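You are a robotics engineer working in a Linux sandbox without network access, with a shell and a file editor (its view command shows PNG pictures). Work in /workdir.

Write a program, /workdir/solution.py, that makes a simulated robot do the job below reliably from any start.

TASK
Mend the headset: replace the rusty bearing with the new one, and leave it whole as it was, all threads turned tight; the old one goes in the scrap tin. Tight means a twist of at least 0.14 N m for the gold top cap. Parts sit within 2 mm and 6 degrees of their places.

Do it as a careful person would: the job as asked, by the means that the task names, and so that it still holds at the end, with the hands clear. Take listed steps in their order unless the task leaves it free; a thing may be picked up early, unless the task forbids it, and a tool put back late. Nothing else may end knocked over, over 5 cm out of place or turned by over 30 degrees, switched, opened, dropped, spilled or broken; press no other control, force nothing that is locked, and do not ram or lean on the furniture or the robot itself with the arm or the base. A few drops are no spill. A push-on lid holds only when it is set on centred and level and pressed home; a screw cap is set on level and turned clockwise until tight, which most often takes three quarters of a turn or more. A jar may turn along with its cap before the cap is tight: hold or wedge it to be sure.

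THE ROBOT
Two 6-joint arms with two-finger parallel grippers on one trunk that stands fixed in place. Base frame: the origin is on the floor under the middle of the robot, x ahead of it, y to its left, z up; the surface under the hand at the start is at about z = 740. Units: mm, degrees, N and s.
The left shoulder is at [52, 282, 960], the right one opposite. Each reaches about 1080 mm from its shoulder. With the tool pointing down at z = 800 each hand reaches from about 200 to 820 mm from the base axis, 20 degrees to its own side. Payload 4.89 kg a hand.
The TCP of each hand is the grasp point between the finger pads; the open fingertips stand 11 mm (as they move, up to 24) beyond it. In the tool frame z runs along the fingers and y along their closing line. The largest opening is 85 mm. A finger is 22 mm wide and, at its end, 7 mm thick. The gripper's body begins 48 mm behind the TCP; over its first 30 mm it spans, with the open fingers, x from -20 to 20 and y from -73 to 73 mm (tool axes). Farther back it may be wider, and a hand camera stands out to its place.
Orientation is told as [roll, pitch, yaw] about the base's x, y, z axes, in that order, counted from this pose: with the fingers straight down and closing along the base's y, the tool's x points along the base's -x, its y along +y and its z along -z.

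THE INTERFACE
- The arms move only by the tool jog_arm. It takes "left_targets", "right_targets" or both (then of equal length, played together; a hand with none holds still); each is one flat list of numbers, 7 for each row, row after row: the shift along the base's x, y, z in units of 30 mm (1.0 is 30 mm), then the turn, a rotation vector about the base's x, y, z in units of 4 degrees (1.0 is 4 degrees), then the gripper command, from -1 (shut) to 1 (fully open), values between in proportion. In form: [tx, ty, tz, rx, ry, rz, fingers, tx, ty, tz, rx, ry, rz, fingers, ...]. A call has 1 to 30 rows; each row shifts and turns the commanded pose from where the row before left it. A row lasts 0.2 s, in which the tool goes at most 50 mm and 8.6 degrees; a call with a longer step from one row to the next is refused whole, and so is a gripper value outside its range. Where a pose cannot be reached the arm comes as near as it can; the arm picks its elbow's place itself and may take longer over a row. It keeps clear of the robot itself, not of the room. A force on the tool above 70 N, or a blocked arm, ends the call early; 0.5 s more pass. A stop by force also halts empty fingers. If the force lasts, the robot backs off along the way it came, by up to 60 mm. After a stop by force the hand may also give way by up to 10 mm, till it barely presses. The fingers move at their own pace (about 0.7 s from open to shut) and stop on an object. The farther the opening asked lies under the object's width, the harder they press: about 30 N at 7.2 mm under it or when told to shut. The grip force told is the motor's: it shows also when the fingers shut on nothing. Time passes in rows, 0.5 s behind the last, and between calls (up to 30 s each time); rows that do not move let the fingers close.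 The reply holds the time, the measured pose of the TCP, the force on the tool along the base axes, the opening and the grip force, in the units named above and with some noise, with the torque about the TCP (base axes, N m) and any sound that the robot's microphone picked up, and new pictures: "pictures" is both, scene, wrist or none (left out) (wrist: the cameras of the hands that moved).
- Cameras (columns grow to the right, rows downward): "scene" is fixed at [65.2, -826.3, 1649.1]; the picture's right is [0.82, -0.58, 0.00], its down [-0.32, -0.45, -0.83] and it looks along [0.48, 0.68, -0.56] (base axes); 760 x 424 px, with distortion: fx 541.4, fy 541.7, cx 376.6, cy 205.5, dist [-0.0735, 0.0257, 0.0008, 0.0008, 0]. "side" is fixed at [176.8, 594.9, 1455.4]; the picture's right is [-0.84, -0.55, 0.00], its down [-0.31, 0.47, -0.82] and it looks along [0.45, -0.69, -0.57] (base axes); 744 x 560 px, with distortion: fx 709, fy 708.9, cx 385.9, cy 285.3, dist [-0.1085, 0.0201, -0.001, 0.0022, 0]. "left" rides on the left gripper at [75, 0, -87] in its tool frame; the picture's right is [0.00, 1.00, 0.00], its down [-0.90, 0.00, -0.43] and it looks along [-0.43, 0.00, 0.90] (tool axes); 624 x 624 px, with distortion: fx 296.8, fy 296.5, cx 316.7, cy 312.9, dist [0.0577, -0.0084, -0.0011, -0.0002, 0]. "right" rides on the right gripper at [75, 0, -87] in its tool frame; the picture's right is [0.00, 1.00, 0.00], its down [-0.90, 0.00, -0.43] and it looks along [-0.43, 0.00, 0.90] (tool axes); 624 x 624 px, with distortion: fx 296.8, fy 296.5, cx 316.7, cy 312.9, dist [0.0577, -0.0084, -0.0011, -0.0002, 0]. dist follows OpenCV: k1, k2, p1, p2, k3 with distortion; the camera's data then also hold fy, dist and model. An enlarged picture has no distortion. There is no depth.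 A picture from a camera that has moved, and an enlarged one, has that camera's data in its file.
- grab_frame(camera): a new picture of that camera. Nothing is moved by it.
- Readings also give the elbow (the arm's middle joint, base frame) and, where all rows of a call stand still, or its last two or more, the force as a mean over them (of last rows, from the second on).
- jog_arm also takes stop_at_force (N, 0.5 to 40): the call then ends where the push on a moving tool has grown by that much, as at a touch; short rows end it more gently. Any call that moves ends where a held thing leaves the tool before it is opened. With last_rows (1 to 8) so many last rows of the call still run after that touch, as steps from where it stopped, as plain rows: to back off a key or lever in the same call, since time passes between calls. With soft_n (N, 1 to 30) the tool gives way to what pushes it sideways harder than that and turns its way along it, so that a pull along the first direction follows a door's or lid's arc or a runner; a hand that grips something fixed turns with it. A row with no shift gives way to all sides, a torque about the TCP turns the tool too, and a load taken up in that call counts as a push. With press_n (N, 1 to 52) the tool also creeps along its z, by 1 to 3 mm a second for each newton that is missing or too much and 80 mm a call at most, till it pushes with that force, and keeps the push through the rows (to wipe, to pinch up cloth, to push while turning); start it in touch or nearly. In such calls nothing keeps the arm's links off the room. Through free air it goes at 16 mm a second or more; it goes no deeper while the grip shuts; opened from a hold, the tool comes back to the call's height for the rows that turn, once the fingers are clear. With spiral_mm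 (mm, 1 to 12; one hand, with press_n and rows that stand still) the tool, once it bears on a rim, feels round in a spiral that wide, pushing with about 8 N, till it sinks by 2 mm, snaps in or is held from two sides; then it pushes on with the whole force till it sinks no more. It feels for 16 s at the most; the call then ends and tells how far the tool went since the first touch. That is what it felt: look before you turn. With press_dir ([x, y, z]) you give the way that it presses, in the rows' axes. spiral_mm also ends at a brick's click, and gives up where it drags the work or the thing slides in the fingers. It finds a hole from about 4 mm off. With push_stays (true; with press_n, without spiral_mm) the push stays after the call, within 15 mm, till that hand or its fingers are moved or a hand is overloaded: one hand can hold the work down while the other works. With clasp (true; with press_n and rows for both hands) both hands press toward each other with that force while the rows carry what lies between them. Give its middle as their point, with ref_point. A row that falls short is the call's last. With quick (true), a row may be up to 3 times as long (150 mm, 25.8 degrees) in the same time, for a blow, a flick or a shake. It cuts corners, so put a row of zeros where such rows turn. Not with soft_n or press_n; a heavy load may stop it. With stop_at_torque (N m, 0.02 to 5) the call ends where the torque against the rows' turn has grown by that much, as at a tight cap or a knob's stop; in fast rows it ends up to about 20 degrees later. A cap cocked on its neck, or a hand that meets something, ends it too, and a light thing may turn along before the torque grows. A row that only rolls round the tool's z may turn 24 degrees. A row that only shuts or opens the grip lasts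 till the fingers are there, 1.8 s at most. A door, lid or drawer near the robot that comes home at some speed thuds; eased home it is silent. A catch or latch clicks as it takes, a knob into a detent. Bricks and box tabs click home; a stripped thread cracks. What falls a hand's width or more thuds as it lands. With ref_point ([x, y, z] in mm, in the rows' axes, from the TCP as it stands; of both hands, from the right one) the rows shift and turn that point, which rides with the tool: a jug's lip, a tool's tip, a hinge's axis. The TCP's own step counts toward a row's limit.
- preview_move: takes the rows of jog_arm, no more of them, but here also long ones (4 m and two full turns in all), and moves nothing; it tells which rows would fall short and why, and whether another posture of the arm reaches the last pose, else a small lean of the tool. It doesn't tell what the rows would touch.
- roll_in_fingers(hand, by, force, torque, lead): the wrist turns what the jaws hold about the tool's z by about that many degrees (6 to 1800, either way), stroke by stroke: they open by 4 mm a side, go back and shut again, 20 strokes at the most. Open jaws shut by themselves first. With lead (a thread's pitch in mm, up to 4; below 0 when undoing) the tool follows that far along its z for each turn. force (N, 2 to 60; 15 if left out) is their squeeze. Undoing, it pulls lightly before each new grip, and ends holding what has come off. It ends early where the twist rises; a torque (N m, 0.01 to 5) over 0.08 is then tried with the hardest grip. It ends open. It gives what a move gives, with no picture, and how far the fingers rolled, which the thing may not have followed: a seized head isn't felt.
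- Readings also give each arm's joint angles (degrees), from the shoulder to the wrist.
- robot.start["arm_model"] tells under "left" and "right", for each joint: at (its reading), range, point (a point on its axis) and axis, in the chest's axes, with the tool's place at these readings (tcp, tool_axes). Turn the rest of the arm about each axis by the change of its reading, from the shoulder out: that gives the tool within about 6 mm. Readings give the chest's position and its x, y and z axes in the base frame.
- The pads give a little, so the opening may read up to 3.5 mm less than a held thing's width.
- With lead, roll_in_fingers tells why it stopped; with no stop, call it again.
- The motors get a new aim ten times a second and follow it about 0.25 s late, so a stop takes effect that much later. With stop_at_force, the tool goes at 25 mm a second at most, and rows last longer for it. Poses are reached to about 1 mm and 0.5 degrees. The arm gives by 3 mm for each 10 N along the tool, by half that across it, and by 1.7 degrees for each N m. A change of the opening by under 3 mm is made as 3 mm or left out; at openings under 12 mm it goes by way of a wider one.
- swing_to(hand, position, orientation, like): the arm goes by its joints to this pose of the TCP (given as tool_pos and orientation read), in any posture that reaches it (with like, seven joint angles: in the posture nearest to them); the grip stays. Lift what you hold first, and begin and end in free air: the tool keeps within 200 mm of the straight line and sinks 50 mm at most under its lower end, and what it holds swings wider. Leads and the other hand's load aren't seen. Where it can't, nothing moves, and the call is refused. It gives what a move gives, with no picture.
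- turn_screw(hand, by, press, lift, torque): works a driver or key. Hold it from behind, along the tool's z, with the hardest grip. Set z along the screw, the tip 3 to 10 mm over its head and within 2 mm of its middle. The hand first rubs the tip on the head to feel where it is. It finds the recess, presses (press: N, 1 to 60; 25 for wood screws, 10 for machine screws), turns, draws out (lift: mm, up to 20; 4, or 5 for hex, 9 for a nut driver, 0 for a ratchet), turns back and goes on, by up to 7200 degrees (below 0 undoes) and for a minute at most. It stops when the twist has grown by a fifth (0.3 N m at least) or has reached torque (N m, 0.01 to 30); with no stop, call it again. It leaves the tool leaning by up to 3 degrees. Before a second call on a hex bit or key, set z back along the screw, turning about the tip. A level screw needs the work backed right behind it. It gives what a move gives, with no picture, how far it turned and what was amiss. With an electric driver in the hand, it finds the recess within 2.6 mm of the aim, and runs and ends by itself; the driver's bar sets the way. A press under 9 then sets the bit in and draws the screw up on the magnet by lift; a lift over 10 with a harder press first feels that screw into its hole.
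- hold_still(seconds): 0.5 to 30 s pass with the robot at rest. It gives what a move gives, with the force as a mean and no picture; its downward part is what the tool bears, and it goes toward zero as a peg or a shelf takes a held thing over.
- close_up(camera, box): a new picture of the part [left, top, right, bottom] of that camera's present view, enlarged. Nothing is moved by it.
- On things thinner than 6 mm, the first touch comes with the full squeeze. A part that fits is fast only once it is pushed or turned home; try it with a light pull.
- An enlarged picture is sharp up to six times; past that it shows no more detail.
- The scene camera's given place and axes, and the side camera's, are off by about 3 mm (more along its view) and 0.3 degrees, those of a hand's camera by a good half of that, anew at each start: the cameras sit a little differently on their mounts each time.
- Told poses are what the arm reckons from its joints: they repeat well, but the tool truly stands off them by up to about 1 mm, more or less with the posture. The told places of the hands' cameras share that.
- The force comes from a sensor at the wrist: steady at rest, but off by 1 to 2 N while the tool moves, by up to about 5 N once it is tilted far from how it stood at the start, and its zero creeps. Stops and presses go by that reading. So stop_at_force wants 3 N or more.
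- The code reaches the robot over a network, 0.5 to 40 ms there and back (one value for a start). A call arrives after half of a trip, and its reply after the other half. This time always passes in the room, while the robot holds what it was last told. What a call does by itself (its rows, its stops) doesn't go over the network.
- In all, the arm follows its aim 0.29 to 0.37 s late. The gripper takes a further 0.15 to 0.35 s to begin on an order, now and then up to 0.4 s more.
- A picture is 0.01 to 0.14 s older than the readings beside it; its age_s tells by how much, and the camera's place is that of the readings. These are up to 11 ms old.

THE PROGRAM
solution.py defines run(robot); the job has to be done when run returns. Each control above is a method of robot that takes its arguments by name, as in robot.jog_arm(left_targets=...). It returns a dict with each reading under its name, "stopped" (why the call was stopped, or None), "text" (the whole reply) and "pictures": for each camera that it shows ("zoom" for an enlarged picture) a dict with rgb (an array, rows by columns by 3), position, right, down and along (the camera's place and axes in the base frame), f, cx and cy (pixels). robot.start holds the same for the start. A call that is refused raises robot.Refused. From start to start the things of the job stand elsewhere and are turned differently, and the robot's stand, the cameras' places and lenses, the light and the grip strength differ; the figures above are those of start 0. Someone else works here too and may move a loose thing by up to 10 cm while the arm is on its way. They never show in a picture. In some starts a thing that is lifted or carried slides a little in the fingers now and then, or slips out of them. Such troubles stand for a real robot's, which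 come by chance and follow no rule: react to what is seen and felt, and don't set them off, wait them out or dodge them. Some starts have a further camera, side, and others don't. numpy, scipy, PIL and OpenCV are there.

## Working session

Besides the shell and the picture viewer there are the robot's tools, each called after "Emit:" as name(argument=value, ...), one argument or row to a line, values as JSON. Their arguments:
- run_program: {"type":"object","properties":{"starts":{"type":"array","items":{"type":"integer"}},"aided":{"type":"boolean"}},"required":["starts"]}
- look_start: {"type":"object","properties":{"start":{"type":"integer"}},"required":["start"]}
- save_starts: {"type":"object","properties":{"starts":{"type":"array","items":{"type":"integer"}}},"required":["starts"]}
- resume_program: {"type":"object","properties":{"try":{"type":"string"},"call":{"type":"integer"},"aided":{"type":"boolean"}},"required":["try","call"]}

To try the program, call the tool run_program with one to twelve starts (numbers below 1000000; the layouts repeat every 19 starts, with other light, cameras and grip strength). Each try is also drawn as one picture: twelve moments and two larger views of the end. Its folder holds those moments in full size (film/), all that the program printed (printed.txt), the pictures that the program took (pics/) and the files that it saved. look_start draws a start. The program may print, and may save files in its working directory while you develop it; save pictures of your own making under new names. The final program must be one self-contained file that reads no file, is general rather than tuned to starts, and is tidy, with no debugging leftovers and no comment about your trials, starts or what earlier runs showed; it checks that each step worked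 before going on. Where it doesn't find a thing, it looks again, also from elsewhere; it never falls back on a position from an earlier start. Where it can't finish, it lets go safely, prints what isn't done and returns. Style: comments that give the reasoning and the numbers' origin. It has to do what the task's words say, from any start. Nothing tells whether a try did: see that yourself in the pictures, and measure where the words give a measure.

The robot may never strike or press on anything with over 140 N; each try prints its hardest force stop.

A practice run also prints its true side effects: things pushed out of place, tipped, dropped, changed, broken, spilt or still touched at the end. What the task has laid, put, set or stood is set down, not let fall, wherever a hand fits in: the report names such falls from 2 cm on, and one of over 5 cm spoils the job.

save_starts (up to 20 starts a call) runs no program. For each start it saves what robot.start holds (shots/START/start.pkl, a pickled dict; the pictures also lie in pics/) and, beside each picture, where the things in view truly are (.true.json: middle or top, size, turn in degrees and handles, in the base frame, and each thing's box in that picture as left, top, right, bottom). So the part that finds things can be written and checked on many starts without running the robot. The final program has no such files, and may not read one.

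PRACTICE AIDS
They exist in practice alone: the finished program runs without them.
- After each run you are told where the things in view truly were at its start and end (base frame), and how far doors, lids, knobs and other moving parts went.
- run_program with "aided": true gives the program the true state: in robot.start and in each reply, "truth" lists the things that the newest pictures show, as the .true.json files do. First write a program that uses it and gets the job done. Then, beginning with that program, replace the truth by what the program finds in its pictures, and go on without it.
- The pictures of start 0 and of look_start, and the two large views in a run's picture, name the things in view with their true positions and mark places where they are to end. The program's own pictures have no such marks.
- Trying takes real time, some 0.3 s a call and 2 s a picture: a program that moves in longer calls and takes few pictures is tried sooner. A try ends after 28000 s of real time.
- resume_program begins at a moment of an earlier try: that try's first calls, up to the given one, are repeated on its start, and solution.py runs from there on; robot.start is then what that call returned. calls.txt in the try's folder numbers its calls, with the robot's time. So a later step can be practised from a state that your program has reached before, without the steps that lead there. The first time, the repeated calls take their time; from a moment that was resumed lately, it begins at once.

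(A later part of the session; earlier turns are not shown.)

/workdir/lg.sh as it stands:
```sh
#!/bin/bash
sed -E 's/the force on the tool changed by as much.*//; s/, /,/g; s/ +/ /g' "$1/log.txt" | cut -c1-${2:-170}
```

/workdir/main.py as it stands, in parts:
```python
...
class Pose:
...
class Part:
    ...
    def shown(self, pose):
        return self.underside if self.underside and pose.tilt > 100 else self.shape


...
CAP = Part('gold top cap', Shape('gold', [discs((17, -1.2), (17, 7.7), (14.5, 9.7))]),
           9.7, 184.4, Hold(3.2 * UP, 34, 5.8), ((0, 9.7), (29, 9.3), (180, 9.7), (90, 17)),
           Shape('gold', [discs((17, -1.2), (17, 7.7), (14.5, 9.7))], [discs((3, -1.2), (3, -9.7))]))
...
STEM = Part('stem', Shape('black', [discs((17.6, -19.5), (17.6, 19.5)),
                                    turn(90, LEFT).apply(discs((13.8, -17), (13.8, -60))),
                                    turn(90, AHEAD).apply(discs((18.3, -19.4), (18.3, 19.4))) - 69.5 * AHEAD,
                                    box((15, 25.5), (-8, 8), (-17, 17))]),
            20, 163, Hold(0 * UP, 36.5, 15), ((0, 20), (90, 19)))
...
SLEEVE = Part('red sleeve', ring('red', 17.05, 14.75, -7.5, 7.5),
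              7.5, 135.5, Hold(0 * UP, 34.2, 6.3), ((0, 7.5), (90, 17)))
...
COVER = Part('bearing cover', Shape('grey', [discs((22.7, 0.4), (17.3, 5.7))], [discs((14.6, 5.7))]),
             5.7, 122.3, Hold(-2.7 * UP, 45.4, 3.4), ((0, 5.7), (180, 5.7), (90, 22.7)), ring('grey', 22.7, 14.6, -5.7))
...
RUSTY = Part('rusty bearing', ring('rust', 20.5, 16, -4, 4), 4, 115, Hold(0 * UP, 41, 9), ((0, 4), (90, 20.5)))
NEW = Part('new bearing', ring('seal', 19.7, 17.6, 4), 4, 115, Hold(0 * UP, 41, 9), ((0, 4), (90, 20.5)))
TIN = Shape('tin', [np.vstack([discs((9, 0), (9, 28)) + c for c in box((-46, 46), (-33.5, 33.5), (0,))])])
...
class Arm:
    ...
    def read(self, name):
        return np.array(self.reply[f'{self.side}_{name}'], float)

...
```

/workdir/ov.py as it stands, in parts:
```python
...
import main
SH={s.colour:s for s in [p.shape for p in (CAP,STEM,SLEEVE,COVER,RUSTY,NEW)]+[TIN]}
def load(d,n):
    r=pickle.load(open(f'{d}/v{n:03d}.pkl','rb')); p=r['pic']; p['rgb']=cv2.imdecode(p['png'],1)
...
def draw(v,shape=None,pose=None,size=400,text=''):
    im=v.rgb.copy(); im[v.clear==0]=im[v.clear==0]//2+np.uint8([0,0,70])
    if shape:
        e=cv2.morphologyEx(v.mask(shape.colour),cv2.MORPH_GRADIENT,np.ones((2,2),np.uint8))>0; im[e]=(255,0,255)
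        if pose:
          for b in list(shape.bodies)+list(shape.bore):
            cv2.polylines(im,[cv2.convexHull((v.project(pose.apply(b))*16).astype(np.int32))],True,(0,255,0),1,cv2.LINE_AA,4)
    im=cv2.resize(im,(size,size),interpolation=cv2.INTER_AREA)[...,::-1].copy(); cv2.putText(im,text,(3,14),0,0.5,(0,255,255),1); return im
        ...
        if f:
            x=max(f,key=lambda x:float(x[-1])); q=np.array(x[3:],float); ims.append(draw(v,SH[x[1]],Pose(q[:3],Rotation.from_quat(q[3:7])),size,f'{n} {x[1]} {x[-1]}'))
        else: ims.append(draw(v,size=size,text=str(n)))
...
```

```bash
cd /workdir && ./lg.sh runs/016_start4 190 | grep -v '> [pl]' | cut -c1-190; python3 - <<'EOF'
s=open('/workdir/ov.py').read()
s=s.replace("SH={s.colour:s for s in [p.shape for p in (CAP,STEM,SLEEVE,COVER,RUSTY,NEW)]+[TIN]}","SH={s.colour:s for s in [p.shape for p in (CAP,STEM,SLEEVE,COVER,RUSTY,NEW)]+[TIN]}\nPT={p.shape.colour:p for p in (CAP,STEM,SLEEVE,COVER,RUSTY,NEW)}")
s=s.replace("ims.append(draw(v,SH[x[1]],Pose(q[:3],Rotation.from_quat(q[3:7])),size,f'{n} {x[1]} {x[-1]}'))","po=Pose(q[:3],Rotation.from_quat(q[3:7])); ims.append(draw(v,PT[x[1]].shown(po) if x[1] in PT else SH[x[1]],po,size,f'{n} {x[1]} {x[-1]} t{po.tilt:.0f}'))")
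open('/workdir/ov.py','w').write(s)
EOF
python3 ov.py runs/016_start4 4 480 2-13
```

```text
 349.5 c1 . l 2 [744.5,75.8,1050.2] [0.0,0.0,0.0] F [-0.1,-0.1,0.8] Tz -0.01 w 85.1 j6 16.7 
 349.5 c2 > find_spots view1
 349.5 c2 < find_spots 11 [-95 165] [-134 134] [ -95 -165] [ -49 -184] [-115 199] [-163 163] [-222 60] [-163 -163] [-115 -199] [ -60 -222] [ 0 -230]
 349.5 c2 < plan_grasp (<[654. 189. 762.9] yaw0.0 tilt0.0> 59.40 Hold(middle=array([-0. ,-0. ,-2.7]),width=45.4,depth=3.4)) 
 351.0 c3 . l 1 [744.5,75.8,1050.2] [0.0,0.0,0.0] F [0.0,0.0,0.6] Tz -0.01 w 59.3 j6 16.7 
 353.5 c4 . l 9 [654.2,189.0,808.1] [0.0,0.0,0.0] F [-0.4,-0.1,-0.2] Tz -0.02 w 59.3 j6 9.2 
 353.5 c4 > recognise bearing cover [654. 189. 748.5]
 353.5 c5 < recognise (<[653.3 190.5 745.5] yaw-1.1 tilt0.0> 0.97) v2 TRUE [654. 189. 746.] yaw0.0 tilt0
 353.5 c5 < locate <[653.3 190.5 745.5] yaw-1.1 tilt0.0> 
 353.5 c5 < plan_grasp (<[659.6 201.4 761.3] yaw60.0 tilt60.0> 59.40 Hold(middle=array([-0. ,-0. ,-2.7]),width=45.4,depth=3.4)) 
 360.3 c6 . l 25 [680.2,234.8,783.7] [-0.4,60.2,59.6] F [-0.5,0.6,1.1] Tz 0.13 w 59.3 j6 30.1 
 361.7 c7 . l 4 {'stop_at_force': 8} [671.4,220.5,774.3] [-0.4,60.1,59.6] F [0.2,1.5,1.5] Tz 0.11 w 59.3 j6 31.1 
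 364.2 c8 . l 9 {'stop_at_force': 5} [659.9,201.7,762.1] [-0.4,60.1,59.7] F [-0.2,0.8,1.0] Tz 0.1 w 59.3 j6 32.4 
 366.3 c9 . l 1 [659.4,202.0,761.7] [-0.5,60.1,59.6] F [-0.5,1.1,0.8] Tz 0.14 w 46.0 j6 32.4 
 367.8 c10 . l 4 [659.3,202.0,806.6] [-0.4,60.1,59.6] F [-0.6,0.7,0.2] Tz 0.12 w 46.0 j6 32.4 
 367.8 c10 < pick_up 
 367.8 c10 < plan_release <[667.3 238.3 765.8] yaw0.0 tilt50.0> 
 367.8 c10 > set_down bearing cover <[667.3 238.3 765.8] yaw0.0 tilt50.0> 56.00
 374.1 c11 . l 28 [667.6,238.0,810.8] [-0.1,-49.9,0.1] F [-0.3,0.2,-0.6] Tz 0.02 w 46.0 j6 4.1 
 376.4 c12 . l 8 {'stop_at_force': 8} [667.5,238.0,770.6] [-0.1,-49.8,0.1] F [0.2,-0.3,-0.2] Tz 0.07 w 46.0 j6 4.1 
 377.8 c13 . l 12 {'stop_at_force': 4} [667.5,238.0,769.4] [-0.1,-50.1,0.1] F [1.0,-0.3,0.9] Tz 0.07 w 46.0 j6 4.1 STOP stopped in row 4 (left hand): 
 379.1 c14 . l 1 [667.5,237.9,769.5] [0.1,-49.6,-0.1] F [0.8,-0.6,0.2] Tz 0.11 w 55.9 j6 4.0 
 380.3 c15 . l 3 [632.9,237.9,797.9] [0.1,-49.8,-0.1] F [0.3,-0.3,-0.7] Tz 0.08 w 55.9 j6 4.4 
 380.3 c15 < set_down True 
 380.3 c15 < lay_aside True 
 384.0 c16 . l 15 [692.7,237.3,817.8] [0.0,0.2,-0.3] F [-0.3,0.1,0.3] Tz -0.01 w 55.9 j6 4.0 
 384.0 c16 > recognise bearing cover [692.3 238. 748. ]
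 384.0 c17 < recognise (<[660.4 248.7 744.5] yaw-117.4 tilt9.6> 0.96) v3 TRUE [660. 247. 746.] yaw34.0 tilt180
 390.4 c18 . l 20 [692.0,238.1,817.8] [-0.1,0.3,89.7] F [-0.1,0.1,0.6] Tz 0.0 w 55.9 j6 93.8 
 390.4 c18 > recognise bearing cover [692.3 238. 748. ]
 390.4 c19 < recognise (<[670. 249. 736.2] yaw-50.6 tilt107.6> 0.00) v4 TRUE [660. 247. 746.] yaw34.0 tilt180
 396.1 c20 . l 16 [692.1,237.6,1048.0] [-0.2,0.2,-0.1] F [-0.2,0.0,0.1] Tz -0.04 w 55.9 j6 4.1 
 396.1 c20 > recognise bearing cover [692.3 238. 748. ]
 396.1 c21 < recognise (<[664.1 251.2 737.3] yaw-118.5 tilt41.1> 0.00) v5 TRUE [660. 247. 746.] yaw34.0 tilt180
 396.1 c21 < plan_grasp (<[663. 75. 770.7] yaw0.0 tilt0.0> 48 Hold(middle=array([0. ,0. ,3.2]),width=34,depth=5.8)) 
 399.2 c22 . l 1 [692.2,237.5,1048.0] [-0.2,0.2,0.0] F [-0.2,0.0,0.1] Tz -0.03 w 47.9 j6 4.2 
 401.6 c23 . l 9 [663.3,75.2,815.6] [-0.2,0.2,0.0] F [-0.1,0.1,0.0] Tz -0.01 w 47.9 j6 18.5 
 401.6 c23 > recognise gold top cap [663. 75. 753.8]
 401.6 c24 < recognise (<[662.6 76.7 749.5] yaw1.6 tilt0.0> 0.99) v6 TRUE [663. 75. 750.] yaw60.0 tilt0
 401.6 c24 < locate <[662.6 76.7 749.5] yaw1.6 tilt0.0> 
 401.6 c24 < plan_grasp (<[671.5 81.9 765.2] yaw30.0 tilt45.0> 48 Hold(middle=array([0. ,0. ,3.2]),width=34,depth=5.8)) 
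 407.8 c25 . l 18 [699.3,98.5,797.5] [-0.2,45.5,29.7] F [-0.6,0.7,0.5] Tz 0.06 w 47.9 j6 27.8 
 409.2 c26 . l 3 {'stop_at_force': 8} [689.2,92.0,785.1] [-0.2,45.4,29.8] F [-0.6,0.9,1.1] Tz 0.11 w 47.9 j6 28.4 
 411.8 c27 . l 10 {'stop_at_force': 5} [671.5,82.0,764.9] [-0.2,45.4,29.8] F [-0.6,0.4,1.2] Tz 0.06 w 47.9 j6 29.2 
 413.8 c28 . l 1 [671.5,82.0,765.0] [-0.2,45.4,29.8] F [-0.5,0.8,1.7] Tz 0.08 w 35.0 j6 29.2 
 415.2 c29 . l 4 [671.9,81.8,809.8] [-0.2,45.4,29.8] F [-0.2,1.0,0.7] Tz 0.07 w 35.0 j6 29.2 
 415.2 c29 < pick_up 
 415.2 c29 < plan_release <[ 795.5 -107.8 766.2] yaw0.0 tilt50.0> 
 415.2 c29 > set_down gold top cap <[ 795.5 -107.8 766.2] yaw0.0 tilt50.0> 45.00
 420.8 c30 . l 24 [795.3,-108.9,811.2] [0.0,-49.8,-0.3] F [0.2,-0.1,-0.7] Tz 0.04 w 35.0 j6 23.0 
 423.1 c31 . l 8 {'stop_at_force': 8} [795.6,-108.8,771.8] [0.0,-49.8,-0.3] F [0.6,-0.1,-0.5] Tz 0.04 w 35.0 j6 23.0 
 425.1 c32 . l 12 {'stop_at_force': 4} [794.8,-108.5,766.2] [0.0,-49.8,-0.3] F [0.5,0.0,0.6] Tz 0.01 w 35.0 j6 23.0 STOP stopped in row 7 (left hand): 
 426.3 c33 . l 1 [794.8,-108.5,766.2] [0.0,-49.8,-0.3] F [0.5,0.3,-0.6] Tz 0.01 w 45.2 j6 23.0 
 427.6 c34 . l 3 [761.0,-108.6,795.3] [0.0,-49.9,-0.3] F [1.1,0.1,-0.7] Tz 0.0 w 45.2 j6 24.2 
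 427.6 c34 < set_down True 
 427.6 c34 < lay_aside True 
 431.3 c35 . l 15 [804.7,-108.8,817.7] [0.3,-0.2,0.0] F [-0.3,0.3,0.1] Tz -0.01 w 45.2 j6 27.0 
 431.3 c35 > recognise gold top cap [ 804.8 -108.6 748. ]
 431.3 c36 < recognise (<[ 812.3 -102.9 756.8] yaw-92.7 tilt90.0> 0.97) v7 TRUE [ 813. -105. 757.] yaw-2.0 tilt90
 437.4 c37 . l 20 [804.2,-108.8,818.0] [0.2,0.0,90.1] F [-0.7,0.6,1.2] Tz 0.0 w 45.2 j6 117.1 
 437.4 c37 > recognise gold top cap [ 804.8 -108.6 748. ]
 437.4 c38 < recognise (<[ 811.8 -104.2 756.8] yaw-92.3 tilt90.0> 0.95) v8 TRUE [ 813. -105. 757.] yaw-2.0 tilt90
 443.0 c39 . l 16 [758.0,-75.1,1048.9] [0.0,-0.1,-0.1] F [-0.3,0.1,0.0] Tz -0.03 w 45.2 j6 26.3 
 443.0 c39 > recognise gold top cap [ 804.8 -108.6 748. ]
 443.0 c40 < recognise (<[ 812. -103. 756.8] yaw-92.7 tilt90.0> 0.97) v9 TRUE [ 813. -105. 757.] yaw-2.0 tilt90
 443.0 c40 < plan_grasp (<[723. -1. 768.5] yaw0.0 tilt0.0> 50.50 Hold(middle=array([0.,0.,0.]),width=36.5,depth=15)) 
 445.9 c41 . l 1 [758.0,-75.2,1048.4] [0.0,0.0,0.0] F [-0.3,0.5,-0.2] Tz -0.03 w 50.5 j6 26.4 
 448.2 c42 . l 8 [722.6,-0.5,813.7] [0.0,0.0,0.0] F [-0.4,-0.1,0.8] Tz -0.01 w 50.5 j6 22.6 
 448.2 c42 > recognise stem [691.9 -1. 760. ]
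 448.2 c43 < recognise (<[722.5 1.9 759.8] yaw0.7 tilt0.0> 0.96) v10 TRUE [723. -0.4 760. ] yaw1.0 tilt0
 448.2 c43 < locate <[722.5 1.9 759.8] yaw0.7 tilt0.0> 
 448.2 c43 < plan_grasp (<[688.1 -4.8 777. ] yaw0.7 tilt20.0> 42.40 Hold(middle=array([-34.5, -0. , -0. ]),width=28.4,depth=6)) 
 452.2 c44 . l 1 [722.6,-0.4,813.7] [0.0,0.0,0.0] F [-0.4,0.1,0.8] Tz 0.0 w 42.2 j6 22.6 
 455.1 c45 . l 11 [688.3,-20.3,819.7] [20.4,0.1,0.6] F [0.2,-0.8,1.0] Tz -0.02 w 42.6 j6 32.6 
 456.5 c46 . l 3 {'stop_at_force': 8} [688.2,-14.5,803.5] [20.3,0.1,0.6] F [-0.2,-0.1,0.2] Tz -0.05 w 42.6 j6 32.2 
 459.1 c47 . l 10 {'stop_at_force': 5} [688.1,-4.6,777.0] [20.3,0.0,0.6] F [-0.2,-0.2,0.6] Tz -0.03 w 42.2 j6 31.6 
 461.0 c48 . l 1 [688.1,-4.6,777.3] [20.3,0.0,0.6] F [-0.4,-0.5,0.4] Tz -0.03 w 29.6 j6 31.6 
 462.5 c49 . l 4 [688.2,-4.5,821.7] [20.3,0.0,0.6] F [-0.2,-0.2,-1.2] Tz -0.05 w 29.6 j6 31.6 
 462.5 c49 < pick_up 
 462.5 c49 < plan_release <[598. 148.3 778.1] yaw0.0 tilt45.0> 
 462.5 c49 > set_down stem <[598. 148.3 778.1] yaw0.0 tilt45.0> 39.60
 466.6 c50 . l 17 [597.9,148.5,823.3] [-44.8,0.1,0.0] F [0.6,1.5,-1.1] Tz -0.02 w 29.3 j6 -4.9 
 469.1 c51 . l 9 {'stop_at_force': 8} [598.3,148.7,783.0] [-44.7,0.1,0.0] F [-0.2,0.8,-0.6] Tz 0.07 w 29.3 j6 -5.0 
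 470.7 c52 . l 12 {'stop_at_force': 4} [598.5,148.5,779.5] [-44.8,0.2,0.0] F [0.1,0.8,0.8] Tz 0.09 w 29.3 j6 -4.9 STOP stopped in row 5 (left hand): 
 472.0 c53 . l 1 [598.5,148.5,779.3] [-44.8,0.2,0.0] F [-0.3,1.2,-0.5] Tz 0.07 w 39.5 j6 -4.9 
 473.5 c54 . l 4 [598.1,180.4,811.3] [-44.8,0.2,0.1] F [0.0,0.2,0.0] Tz 0.02 w 39.5 j6 -9.7 
 473.5 c54 < set_down True 
 473.5 c54 < lay_aside True 
 476.9 c55 . l 14 [633.1,135.6,818.4] [0.0,0.0,-0.2] F [-0.3,0.5,0.6] Tz 0.0 w 39.5 j6 14.1 
 476.9 c55 > recognise stem [632.9 135.5 748. ]
 476.9 c56 < recognise (<[679.5 144.4 693.5] yaw-2.3 tilt0.0> 0.00) v11 TRUE [602.6 174. 760. ] yaw89.0 tilt90
 485.6 c57 . l 20 [633.2,135.5,818.0] [0.1,-0.3,89.7] F [0.0,0.3,0.5] Tz 0.01 w 39.5 j6 104.1 
 485.6 c57 > recognise stem [632.9 135.5 748. ]
 485.6 c58 < recognise (<[632. 138.8 763.7] yaw-5.8 tilt0.0> 0.94) v12 TRUE [602.6 174. 760. ] yaw89.0 tilt90
 493.5 c59 . l 16 [633.1,135.5,1048.7] [0.0,0.1,-0.1] F [-0.1,0.1,0.3] Tz -0.02 w 39.5 j6 14.2 
 493.5 c59 > recognise stem [632.9 135.5 748. ]
 493.5 c60 < recognise (<[673.3 141.7 626.9] yaw-4.2 tilt0.0> 0.00) v13 TRUE [602.6 174. 760. ] yaw89.0 tilt90
```

View /workdir/v/a.png

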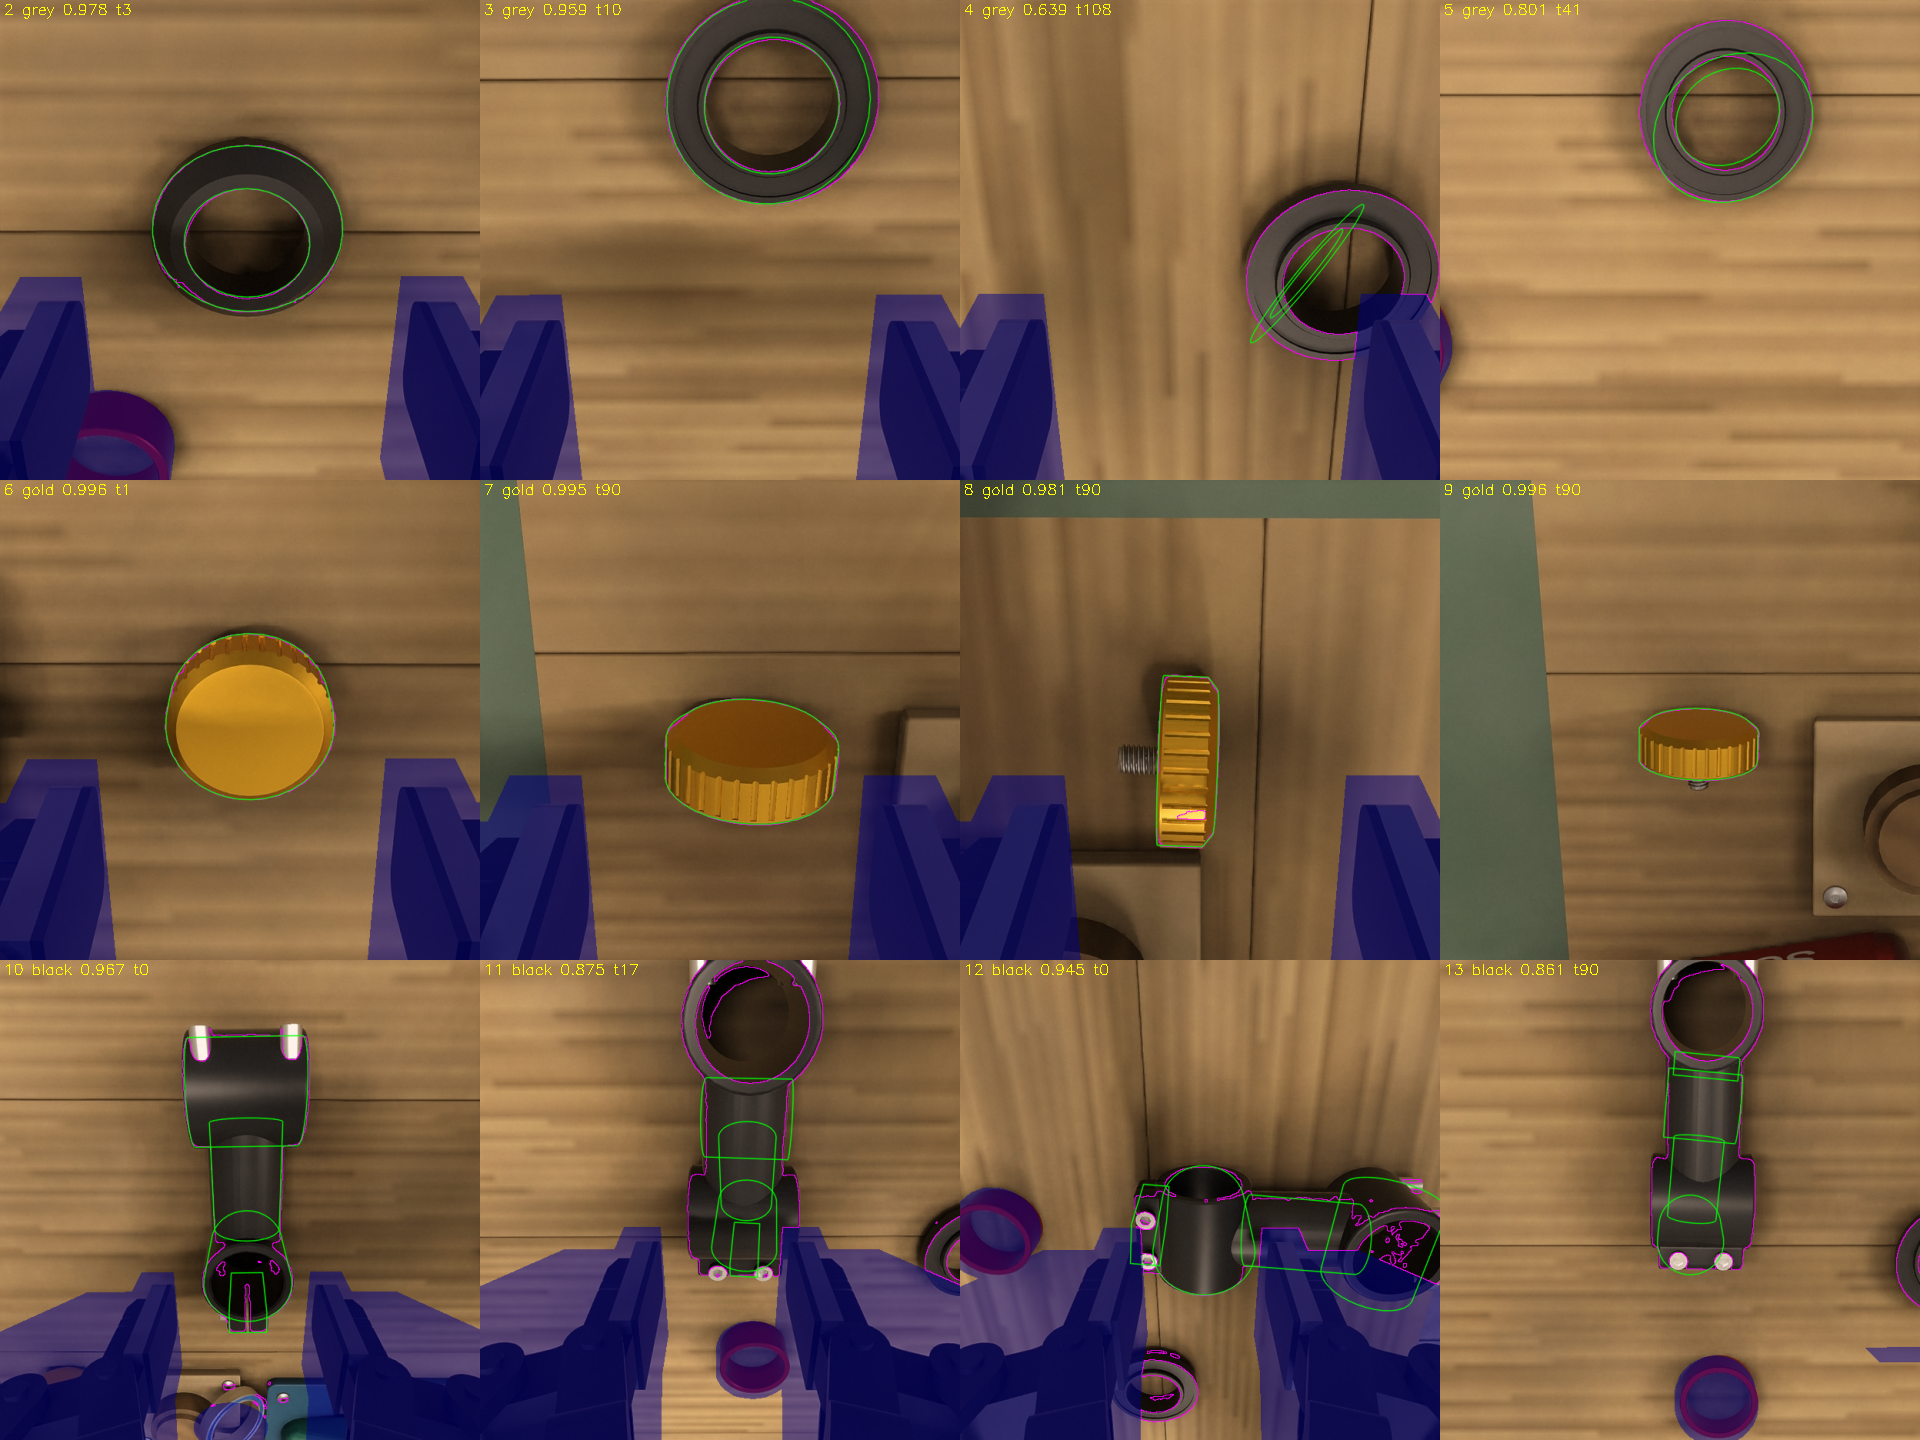

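```bash
cd /workdir && wc -l main.py && sed -n 1,420p main.py
```

```text
1190 main.py
"""Replace the rusty bearing of a bicycle headset.

One arm does the job, guided by its wrist camera and by touch. It unscrews the cap, lays cap, stem,
sleeve and cover on free bench, puts the rusty bearing in the tin and builds the stack up again on
the new bearing. Parts are found by fitting their outlines to colour masks; every height is counted
from a touch on the cap. A part that slips or has been moved is searched for and taken again.

Units are mm, degrees and N. The hand's frame equals the base frame when the fingers point down and
close along y: z runs from the fingers to the wrist and the camera sits on the -x side.
"""
from dataclasses import dataclass
from itertools import product

import cv2
import numpy as np
from scipy.spatial.transform import Rotation

AHEAD, LEFT, UP = np.eye(3)
LEVEL = Rotation.identity()


class Failure(Exception):
    """The job cannot go on."""


class Slipped(Exception):
    """The part has left the fingers, or never came into them."""


# ---------------------------------------------------------------------------------------- geometry

def turn(degrees, axis=UP):
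    return Rotation.from_rotvec(degrees * axis, degrees=True)


def wrap(degrees):
    return (degrees + 180) % 360 - 180


def direction(vector):
    return np.degrees(np.arctan2(vector[1], vector[0]))


def apart(a, b):
    """Distance seen from above."""
    return np.hypot(*(a - b)[:2])


def discs(*rings):
    """Points on circles about z, each given as (radius, height)."""
    angles = np.linspace(0, 2 * np.pi, 36, endpoint=False)
    return np.array([(r * np.cos(a), r * np.sin(a), z) for r, z in rings for a in angles])


def box(xs, ys, zs):
    return np.array([(x, y, z) for x in xs for y in ys for z in zs], float)


class Pose:
    def __init__(self, place, attitude=LEVEL):
        self.place, self.attitude = np.array(place, float), attitude
        self.matrix = attitude.as_matrix()
        self.axis = self.matrix[:, 2]

    def __mul__(self, other):
        return Pose(self.apply(other.place), self.attitude * other.attitude)

    def inv(self):
        return Pose(-self.place @ self.matrix, self.attitude.inv())

    def apply(self, points):
        return self.place + points @ self.matrix.T

    def shifted(self, by):
        return Pose(self.place + by, self.attitude)

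    def at_height(self, z):
        return self.shifted((z - self.place[2]) * UP)

    @property
    def tilt(self):
        return np.degrees(np.arccos(np.clip(self.axis[2], -1, 1)))

    @property
    def yaw(self):
        """The turn about z that remains when the tilt is undone."""
        _, _, z, w = self.attitude.as_quat()
        return wrap(2 * direction((w, z)))


def angle(a, b):
    """Between the attitudes of two poses."""
    return np.degrees((a.attitude * b.attitude.inv()).magnitude())


# --------------------------------------------------------------------------------------- the parts

class Shape:
    """What shows of a thing in its colour: convex bodies, less what is seen through all `bore` discs."""

    def __init__(self, colour, bodies, bore=()):
        self.colour, self.bodies, self.bore = colour, bodies, bore
        self.points = np.vstack(bodies)
        self.middle = (self.points.min(0) + self.points.max(0)) / 2
        self.radius = np.hypot(*(self.points - self.middle)[:, :2].T).max()


def ring(colour, radius, bore, *heights):
    return Shape(colour, [discs(*((radius, z) for z in heights))], [discs((bore, z)) for z in heights])


@dataclass(frozen=True, eq=False)
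class Hold:
    """A round wall that the jaws can take."""
    middle: np.ndarray   # in the part's frame
    width: float
    depth: float         # how far the fingertips may reach past the middle


@dataclass(frozen=True, eq=False)
class Part:
    name: str
    shape: Shape   # about the middle of the part's own axis
    half: float    # half its height
    seat: float    # height of its middle over the bench when it is fitted
    hold: Hold
    rests: tuple   # (tilt, height of its middle) for each way it can lie
    underside: Shape = None   # what shows when it lies upside down, if that differs

    @property
    def width(self):
        return self.hold.width

    @property
    def bite(self):
        """Height of the fingertips over its middle when it is held upright."""
        return self.hold.middle[2] - self.hold.depth

    def shown(self, pose):
        return self.underside if self.underside and pose.tilt > 100 else self.shape


# The sizes are those of the real parts, measured in pictures from the side and between the jaws.
# Each part is held as deep as its neighbours in the stack allow, so that it may slide a little.
CAP = Part('gold top cap', Shape('gold', [discs((17, -1.2), (17, 7.7), (14.5, 9.7))]),
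           9.7, 184.4, Hold(3.2 * UP, 34, 5.8), ((0, 9.7), (29, 9.3), (180, 9.7), (90, 17)),
           Shape('gold', [discs((17, -1.2), (17, 7.7), (14.5, 9.7))], [discs((3, -1.2), (3, -9.7))]))
# The stem: collar, arm (along -x), handlebar clamp and pinch lug. It can also be held by its arm.
STEM = Part('stem', Shape('black', [discs((17.6, -19.5), (17.6, 19.5)),
                                    turn(90, LEFT).apply(discs((13.8, -17), (13.8, -60))),
                                    turn(90, AHEAD).apply(discs((18.3, -19.4), (18.3, 19.4))) - 69.5 * AHEAD,
                                    box((15, 25.5), (-8, 8), (-17, 17))]),
            20, 163, Hold(0 * UP, 36.5, 15), ((0, 20), (90, 19)))
STEM_ARM = Hold(-34.5 * AHEAD, 28.4, 6)
BOLT_HEADS = box(np.arange(17, 27), np.arange(-14, -7), (11,))   # beside the lug, on one side only
SLEEVE = Part('red sleeve', ring('red', 17.05, 14.75, -7.5, 7.5),
              7.5, 135.5, Hold(0 * UP, 34.2, 6.3), ((0, 7.5), (90, 17)))
# The glossy cover's walls mirror the bench; only the faces that mirror the ceiling stand out.
COVER = Part('bearing cover', Shape('grey', [discs((22.7, 0.4), (17.3, 5.7))], [discs((14.6, 5.7))]),
             5.7, 122.3, Hold(-2.7 * UP, 45.4, 3.4), ((0, 5.7), (180, 5.7), (90, 22.7)), ring('grey', 22.7, 14.6, -5.7))
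# Both faces of a bearing are alike. Of the new one, the blue seal shows.
RUSTY = Part('rusty bearing', ring('rust', 20.5, 16, -4, 4), 4, 115, Hold(0 * UP, 41, 9), ((0, 4), (90, 20.5)))
NEW = Part('new bearing', ring('seal', 19.7, 17.6, 4), 4, 115, Hold(0 * UP, 41, 9), ((0, 4), (90, 20.5)))

TIN = Shape('tin', [np.vstack([discs((9, 0), (9, 28)) + c for c in box((-46, 46), (-33.5, 33.5), (0,))])])
TIN_WALLS = np.array([(-52.5, -40, 28), (52.5, -40, 28), (52.5, 40, 28), (-52.5, 40, 28)])
TIN_FLOOR = 4
BENCH = 740                            # as the task tells it; the touch on the cap then corrects it
TUBE_TOP, TUBE_RADIUS = 115, 23.5      # over the bench
STEERER_TOP, STEERER_WIDTH = 180, 28.6
PITCH = 1.0                            # of the cap's thread, which is some four and a half turns long
CAP_TIPS = 186.2                       # fingertips 3 mm over the stem, or they would drag it round with the cap
TIGHT, TIGHT_AIM = 0.14, 0.24          # N m: what is asked, and with room for the sensor's error


# ---------------------------------------------------------------------------------------- the hand

REACH, WRIST = 920, 242   # from the arm's model: shoulder to wrist when stretched, and wrist to TCP
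STROKE = 330              # of the last joint's 350 degrees
LEANS = (-50, 60)         # about y: beyond these the camera, or the box opposite it, would meet the bench
SWAY = 45                 # about x: beyond this the lower finger would
TOUCH_GIVE = 1.3          # fingers and pads give this much before a touch is felt


def fingertip(opening):
    """How far the fingertips stand beyond the TCP: they swing on 57 mm links, from 11 mm when wide open."""
    return np.sqrt(57.13 ** 2 - (opening / 2 - 4.93) ** 2) - 32.04


def hand_balls(opening):
    """Rows of (x, y, z, radius) that fill fingers, knuckles, body, wrist, camera and the box opposite it."""
    finger = [(-7.5, 3.5, 3.5, 3.5), (7.5, 3.5, 3.5, 3.5), (-6, 6, 20, 6), (6, 6, 20, 6),
              (0, 11, 38, 11), (0, 13, 65, 18)]
    return np.array([(x, side * (opening / 2 + y), z - fingertip(opening), r)
                     for x, y, z, r in finger for side in (-1, 1)]
                    + [(0, 0, 85, 38), (0, 0, 130, 45), (0, 0, 190, 48), (0, 0, WRIST, 58),
                       (-78, 0, 100, 26), (38, 0, 100, 24)])


def hand_outline(opening):
    """Convex bodies that cover what the wrist camera sees of its own gripper."""
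    w, tip = opening / 2, fingertip(opening)
    bodies = [box((-22, 60), (-60, 60), (51, 60))]
    for side in (-1, 1):
        bodies.append(box((-13, 30), (side * (w - 1), side * (w + 10)), (-tip - 1.5, 15)))
        bodies.append(np.vstack([box((-16, 30), (side * (w - 1), side * (w + 22)), (16 - tip,)),
                                 box((-23, 30), (side * min(w - 1, 12), side * 80), (52,))]))
    return bodies


# ------------------------------------------------------------------------------------------ vision

# Colours are told by u = log(red / green), v = log(blue / green) and l = log(green), each less the
# value for the bench's wood, which takes out exposure and colour cast. Typical (u, v): cap (0.13, -0.97),
# sleeve (1.33, -0.18), tin (0.8, 0.22), black parts (-0.13, 0.3), rust (0.35, -0.05), seal (-0.73, 0.88),
# or (-0.23, 0.5) from afar, head tube (-0.66, 0.25), its blue plate (-0.55, 0.53), green mat (-0.33, 0.18).
COLOURS = {
    'gold': lambda u, v, l: (v < -0.45) & (u < 0.55),
    'red': lambda u, v, l: (u > 0.55) & (u - 2.5 * v > 0.65),
    'tin': lambda u, v, l: (u > 0.45) & (u - 2.5 * v < 0.65),
    'black': lambda u, v, l: ((v > 0.13) | (l < -2.2)) & (u > -0.3) & (u < 0.15) & (l < -0.15),
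    'grey': lambda u, v, l: (v > 0.15) & (u > -0.3) & (u < 0.15) & (l < -0.15),
    'steel': lambda u, v, l: (v > 0.15) & (l > -0.15),
    'rust': lambda u, v, l: (u > -0.05) & (u < 0.52) & (u + v > 0.15) & (l < -0.6),
    'seal': lambda u, v, l: (v > 0.44) & (v > 0.28 - 0.65 * u) & (l > -1.9),
    'stand': lambda u, v, l: (u < -0.44) & (v > 0.1),
    'bench': lambda u, v, l: (np.hypot(u, v) < 0.13) | (np.hypot(u + 0.33, v - 0.18) < 0.1),
}
RECOGNISED = 0.7   # agreement of outline and mask: above 0.85 for a part in plain view


def tones(rgb):
    red, green, blue = np.log(cv2.GaussianBlur(rgb.astype(np.float32), (0, 0), 0.8) + 6).transpose(2, 0, 1)
    return np.dstack([red - green, blue - green, green])


def wood_tone(rgb):
    """The median of all that is bright and yellowish brown."""
    pixels = tones(rgb).reshape(-1, 3)
    u, v, l = pixels.T
    return np.median(pixels[(u > 0) & (u < 0.45) & (v < -0.2) & (v > -0.65) & (l > 4)], axis=0)


def lens(picture):
    return np.array([[picture['f'], 0, picture['cx']], [0, picture.get('fy', picture['f']), picture['cy']], [0, 0, 1]])


class Camera:
    def __init__(self, matrix, pose):
        self.focal, self.eye, self.rays = matrix[0, 0], pose.place, matrix @ pose.matrix.T

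    def project(self, points):
        q = (points - self.eye) @ self.rays.T
        return q[..., :2] / np.maximum(q[..., 2:], 10)

    def along_sight(self, point, z):
        """Where the line of sight through a point is at height z."""
        return self.eye + (point - self.eye) * (z - self.eye[2]) / (point[2] - self.eye[2])

    def pixels_per_mm(self, point):
        return self.focal / np.linalg.norm(point - self.eye)


class View(Camera):
    """A picture without distortion. Pixels on the `hidden` bodies count neither for nor against a part."""
    CELL = 2   # mm in a plan

    def __init__(self, picture, pose, wood, hidden):
        super().__init__(lens(picture), pose)
        rgb = picture['rgb']
        if 'dist' in picture:
            rgb = cv2.undistort(rgb, lens(picture), np.array(picture['dist']))
        self.tones = tones(rgb) - wood
        self.clear = np.ones(rgb.shape[:2], np.uint8)
        for body in hidden:
            cv2.fillConvexPoly(self.clear, cv2.convexHull(self.project(body).round().astype(np.int32)), 0)

    def mask(self, colour):
        mask = COLOURS[colour](*self.tones.transpose(2, 0, 1)).astype(np.uint8)
        if colour == 'tin':   # its lettering, and whatever lies in it, belong to it
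            cv2.drawContours(mask, cv2.findContours(mask, cv2.RETR_EXTERNAL, cv2.CHAIN_APPROX_SIMPLE)[0], -1, 1, -1)
        return (mask if colour == 'seal' else cv2.medianBlur(mask, 5)) * self.clear

    def sample(self, image, points):
        return cv2.remap(image.astype(np.float32), self.project(points).astype(np.float32), None, cv2.INTER_LINEAR)

    def share(self, colour, points):
        return self.sample(self.mask(colour), points[None]).mean()

    def patches(self, shape, near, within):
        """Places at the height of `near` where a patch of the shape's colour and size stands out, best first."""
        steps = np.arange(-within - 2 * shape.radius, within + 2 * shape.radius, self.CELL)
        cells = near + np.dstack([*np.meshgrid(steps, steps), np.zeros((len(steps),) * 2)])
        plan = self.sample(self.mask(shape.colour), cells)
        size = int(1.6 * shape.radius / self.CELL)
        out = np.hypot(*np.mgrid[-size:size + 1, -size:size + 1]) * self.CELL / shape.radius
        inside, around = out < 1.1, (out > 1.25) & (out < 1.6)
        score = cv2.GaussianBlur(cv2.filter2D(plan, -1, inside / inside.sum() - around / around.sum()), (0, 0), 2)
        peaks = (score == cv2.dilate(score, np.ones((size, size)))) & (score > 0.03)
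        return [p for p in cells[peaks][np.argsort(-score[peaks])] if apart(p, near) < within]


class Window:
    """The piece of a view round a shape, as a coarse grid on which the shape can be drawn quickly."""
    SIZE = 72
    GRID = np.mgrid[:SIZE, :SIZE][::-1].reshape(2, -1).astype(np.float32)

    def __init__(self, view, shape, pose):
        self.view, self.shape = view, shape
        pixels, per_mm = view.project(pose.apply(shape.points)), view.pixels_per_mm(pose.place)
        self.cell = (np.ptp(pixels, axis=0).max() + 30 * per_mm) / self.SIZE
        self.origin = (pixels.min(0) + pixels.max(0) - self.SIZE * self.cell) / 2
        self.mm = self.cell / per_mm
        at = (self.GRID.T * self.cell + self.origin).astype(np.float32).reshape(self.SIZE, self.SIZE, 2)
        clear, seen = (cv2.remap(cv2.GaussianBlur(image.astype(np.float32), (0, 0), self.cell / 2), at, None,
                                 cv2.INTER_LINEAR) for image in (view.clear, view.mask(shape.colour)))
        self.clear = clear > 0.97
        self.seen = seen * self.clear

    def outside(self, pose):
        """How many cells each cell lies outside the shape's outline; negative inside."""
        def distance(body):
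            corners = (self.view.project(pose.apply(body)) - self.origin) / self.cell
            hull = cv2.convexHull(corners.astype(np.float32))[:, 0]
            normals = (np.roll(hull, -1, 0) - hull)[:, ::-1] * np.float32([1, -1])
            normals /= np.linalg.norm(normals, axis=1, keepdims=True) + 1e-9
            return (normals @ self.GRID - (normals * hull).sum(1, keepdims=True)).max(0)

        outside = np.min([distance(body) for body in self.shape.bodies], axis=0)
        if self.shape.bore:
            outside = np.maximum(outside, -np.max([distance(end) for end in self.shape.bore], axis=0))
        return outside.reshape(self.SIZE, self.SIZE)

    def misfit(self, pose, blur):
        drawn = (0.5 - 0.5 * np.tanh(self.outside(pose) / 0.7)) * self.clear
        return cv2.GaussianBlur(drawn - self.seen, (0, 0), blur).ravel()

    def agreement(self, pose):
        """Overlap of outline and mask, from 0 to 1; it falls off once half of the outline is hidden."""
        outside = self.outside(pose)
        drawn, seen = (outside < 0) & self.clear, (self.seen > 0.5) & (outside * self.mm < 6)
        return 2 * (drawn & seen).sum() / max(drawn.sum() + seen.sum(), (outside < 0).sum(), 1)


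def fit(view, shape, pose, free, frame=LEVEL):
    """Move a shape onto its mask by damped least squares, from blurred to sharp; returns (pose, agreement).

    `free` names the ways it may move: along (x, y, z) and about (a, b, c) the axes of `frame`.
    """
    window = Window(view, shape, pose)
    # Two degrees move a part's rim about as far as a millimetre does.
    ways = np.kron(np.diag([1, 2]), frame.as_matrix().T)[['xyzabc'.index(way) for way in free]]

    def moved(step):
        return Pose(pose.place + step[:3], Rotation.from_rotvec(step[3:], degrees=True) * pose.attitude)

    for blur in (3, 1, 0.3):
        for _ in range(10):
            misfit = window.misfit(pose, blur)
            slopes = np.array([window.misfit(moved(0.2 * way), blur) - misfit for way in ways]) / 0.2
            normal = slopes @ slopes.T
            step = -np.linalg.solve(normal + (1e-3 * blur * normal.trace() + 1e-6) * np.eye(len(ways)), slopes @ misfit)
            pose = moved(step / max(1, np.abs(step).max() / 5) @ ways)
            if np.abs(step).max() < 0.1 * blur:
                break
    return pose, window.agreement(pose)


def best_fit(view, shape, poses, free):
    return max((fit(view, shape, pose, free) for pose in poses), key=lambda found: found[1])


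# ----------------------------------------------------------------------------------------- the arm

class Arm:
    def __init__(self, robot, side):
        self.robot, self.side, self.reply = robot, side, robot.start
        model, picture = robot.start['arm_model'][side], robot.start['pictures'][side]
        self.shoulder = np.add(robot.start['chest position'], model['point'][0])
        self.roll_sense = np.sign(model['axis'][-1][2])
        self.lens, self.size = lens(picture), picture['rgb'].shape[1::-1]
        axes = np.transpose([picture['right'], picture['down'], picture['along']])
        self.mount = self.pose.inv() * Pose(picture['position'], Rotation.from_matrix(axes))
        self.wood = wood_tone(picture['rgb'])
        self.aim = self.pose   # the commanded pose, from which rows count
        self.fingers = 1.0
        self.load = None   # the opening at which a part is held

    def read(self, name):
        return np.array(self.reply[f'{self.side}_{name}'], float)

    @property
    def pose(self):
        return Pose(self.read('tool_pos'), Rotation.from_euler('xyz', self.read('orientation'), degrees=True))

    @property
    def opening(self):
        return float(self.read('gripper_width'))

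    @property
    def wound(self):
        """How far the last joint has turned the hand anticlockwise from the middle of its range."""
        return self.roll_sense * self.read('joint angles')[-1]

    def bearing(self, place):
        """Roughly the hand's yaw at this place when the last joint is in the middle of its range."""
        return direction(place - self.shoulder)

    def spare_reach(self, pose):
        return REACH - np.linalg.norm(pose.apply(WRIST * UP) - self.shoulder)

    def wrist_height(self, pose):
        """Of the joint 100 mm behind the wrist, which dips when the hand points away from the robot."""
        back = np.cross(pose.axis, turn(self.bearing(pose.place)).apply(LEFT))
        return pose.apply(WRIST * UP)[2] + 100 * back[2] / np.linalg.norm(back)

    def within_reach(self, pose):
        """The pose, drawn toward the shoulder at the same height if it is too far out."""
        while self.spare_reach(pose) < 0:
            pose = pose.shifted(turn(self.bearing(pose.place)).apply(-2 * AHEAD))
```

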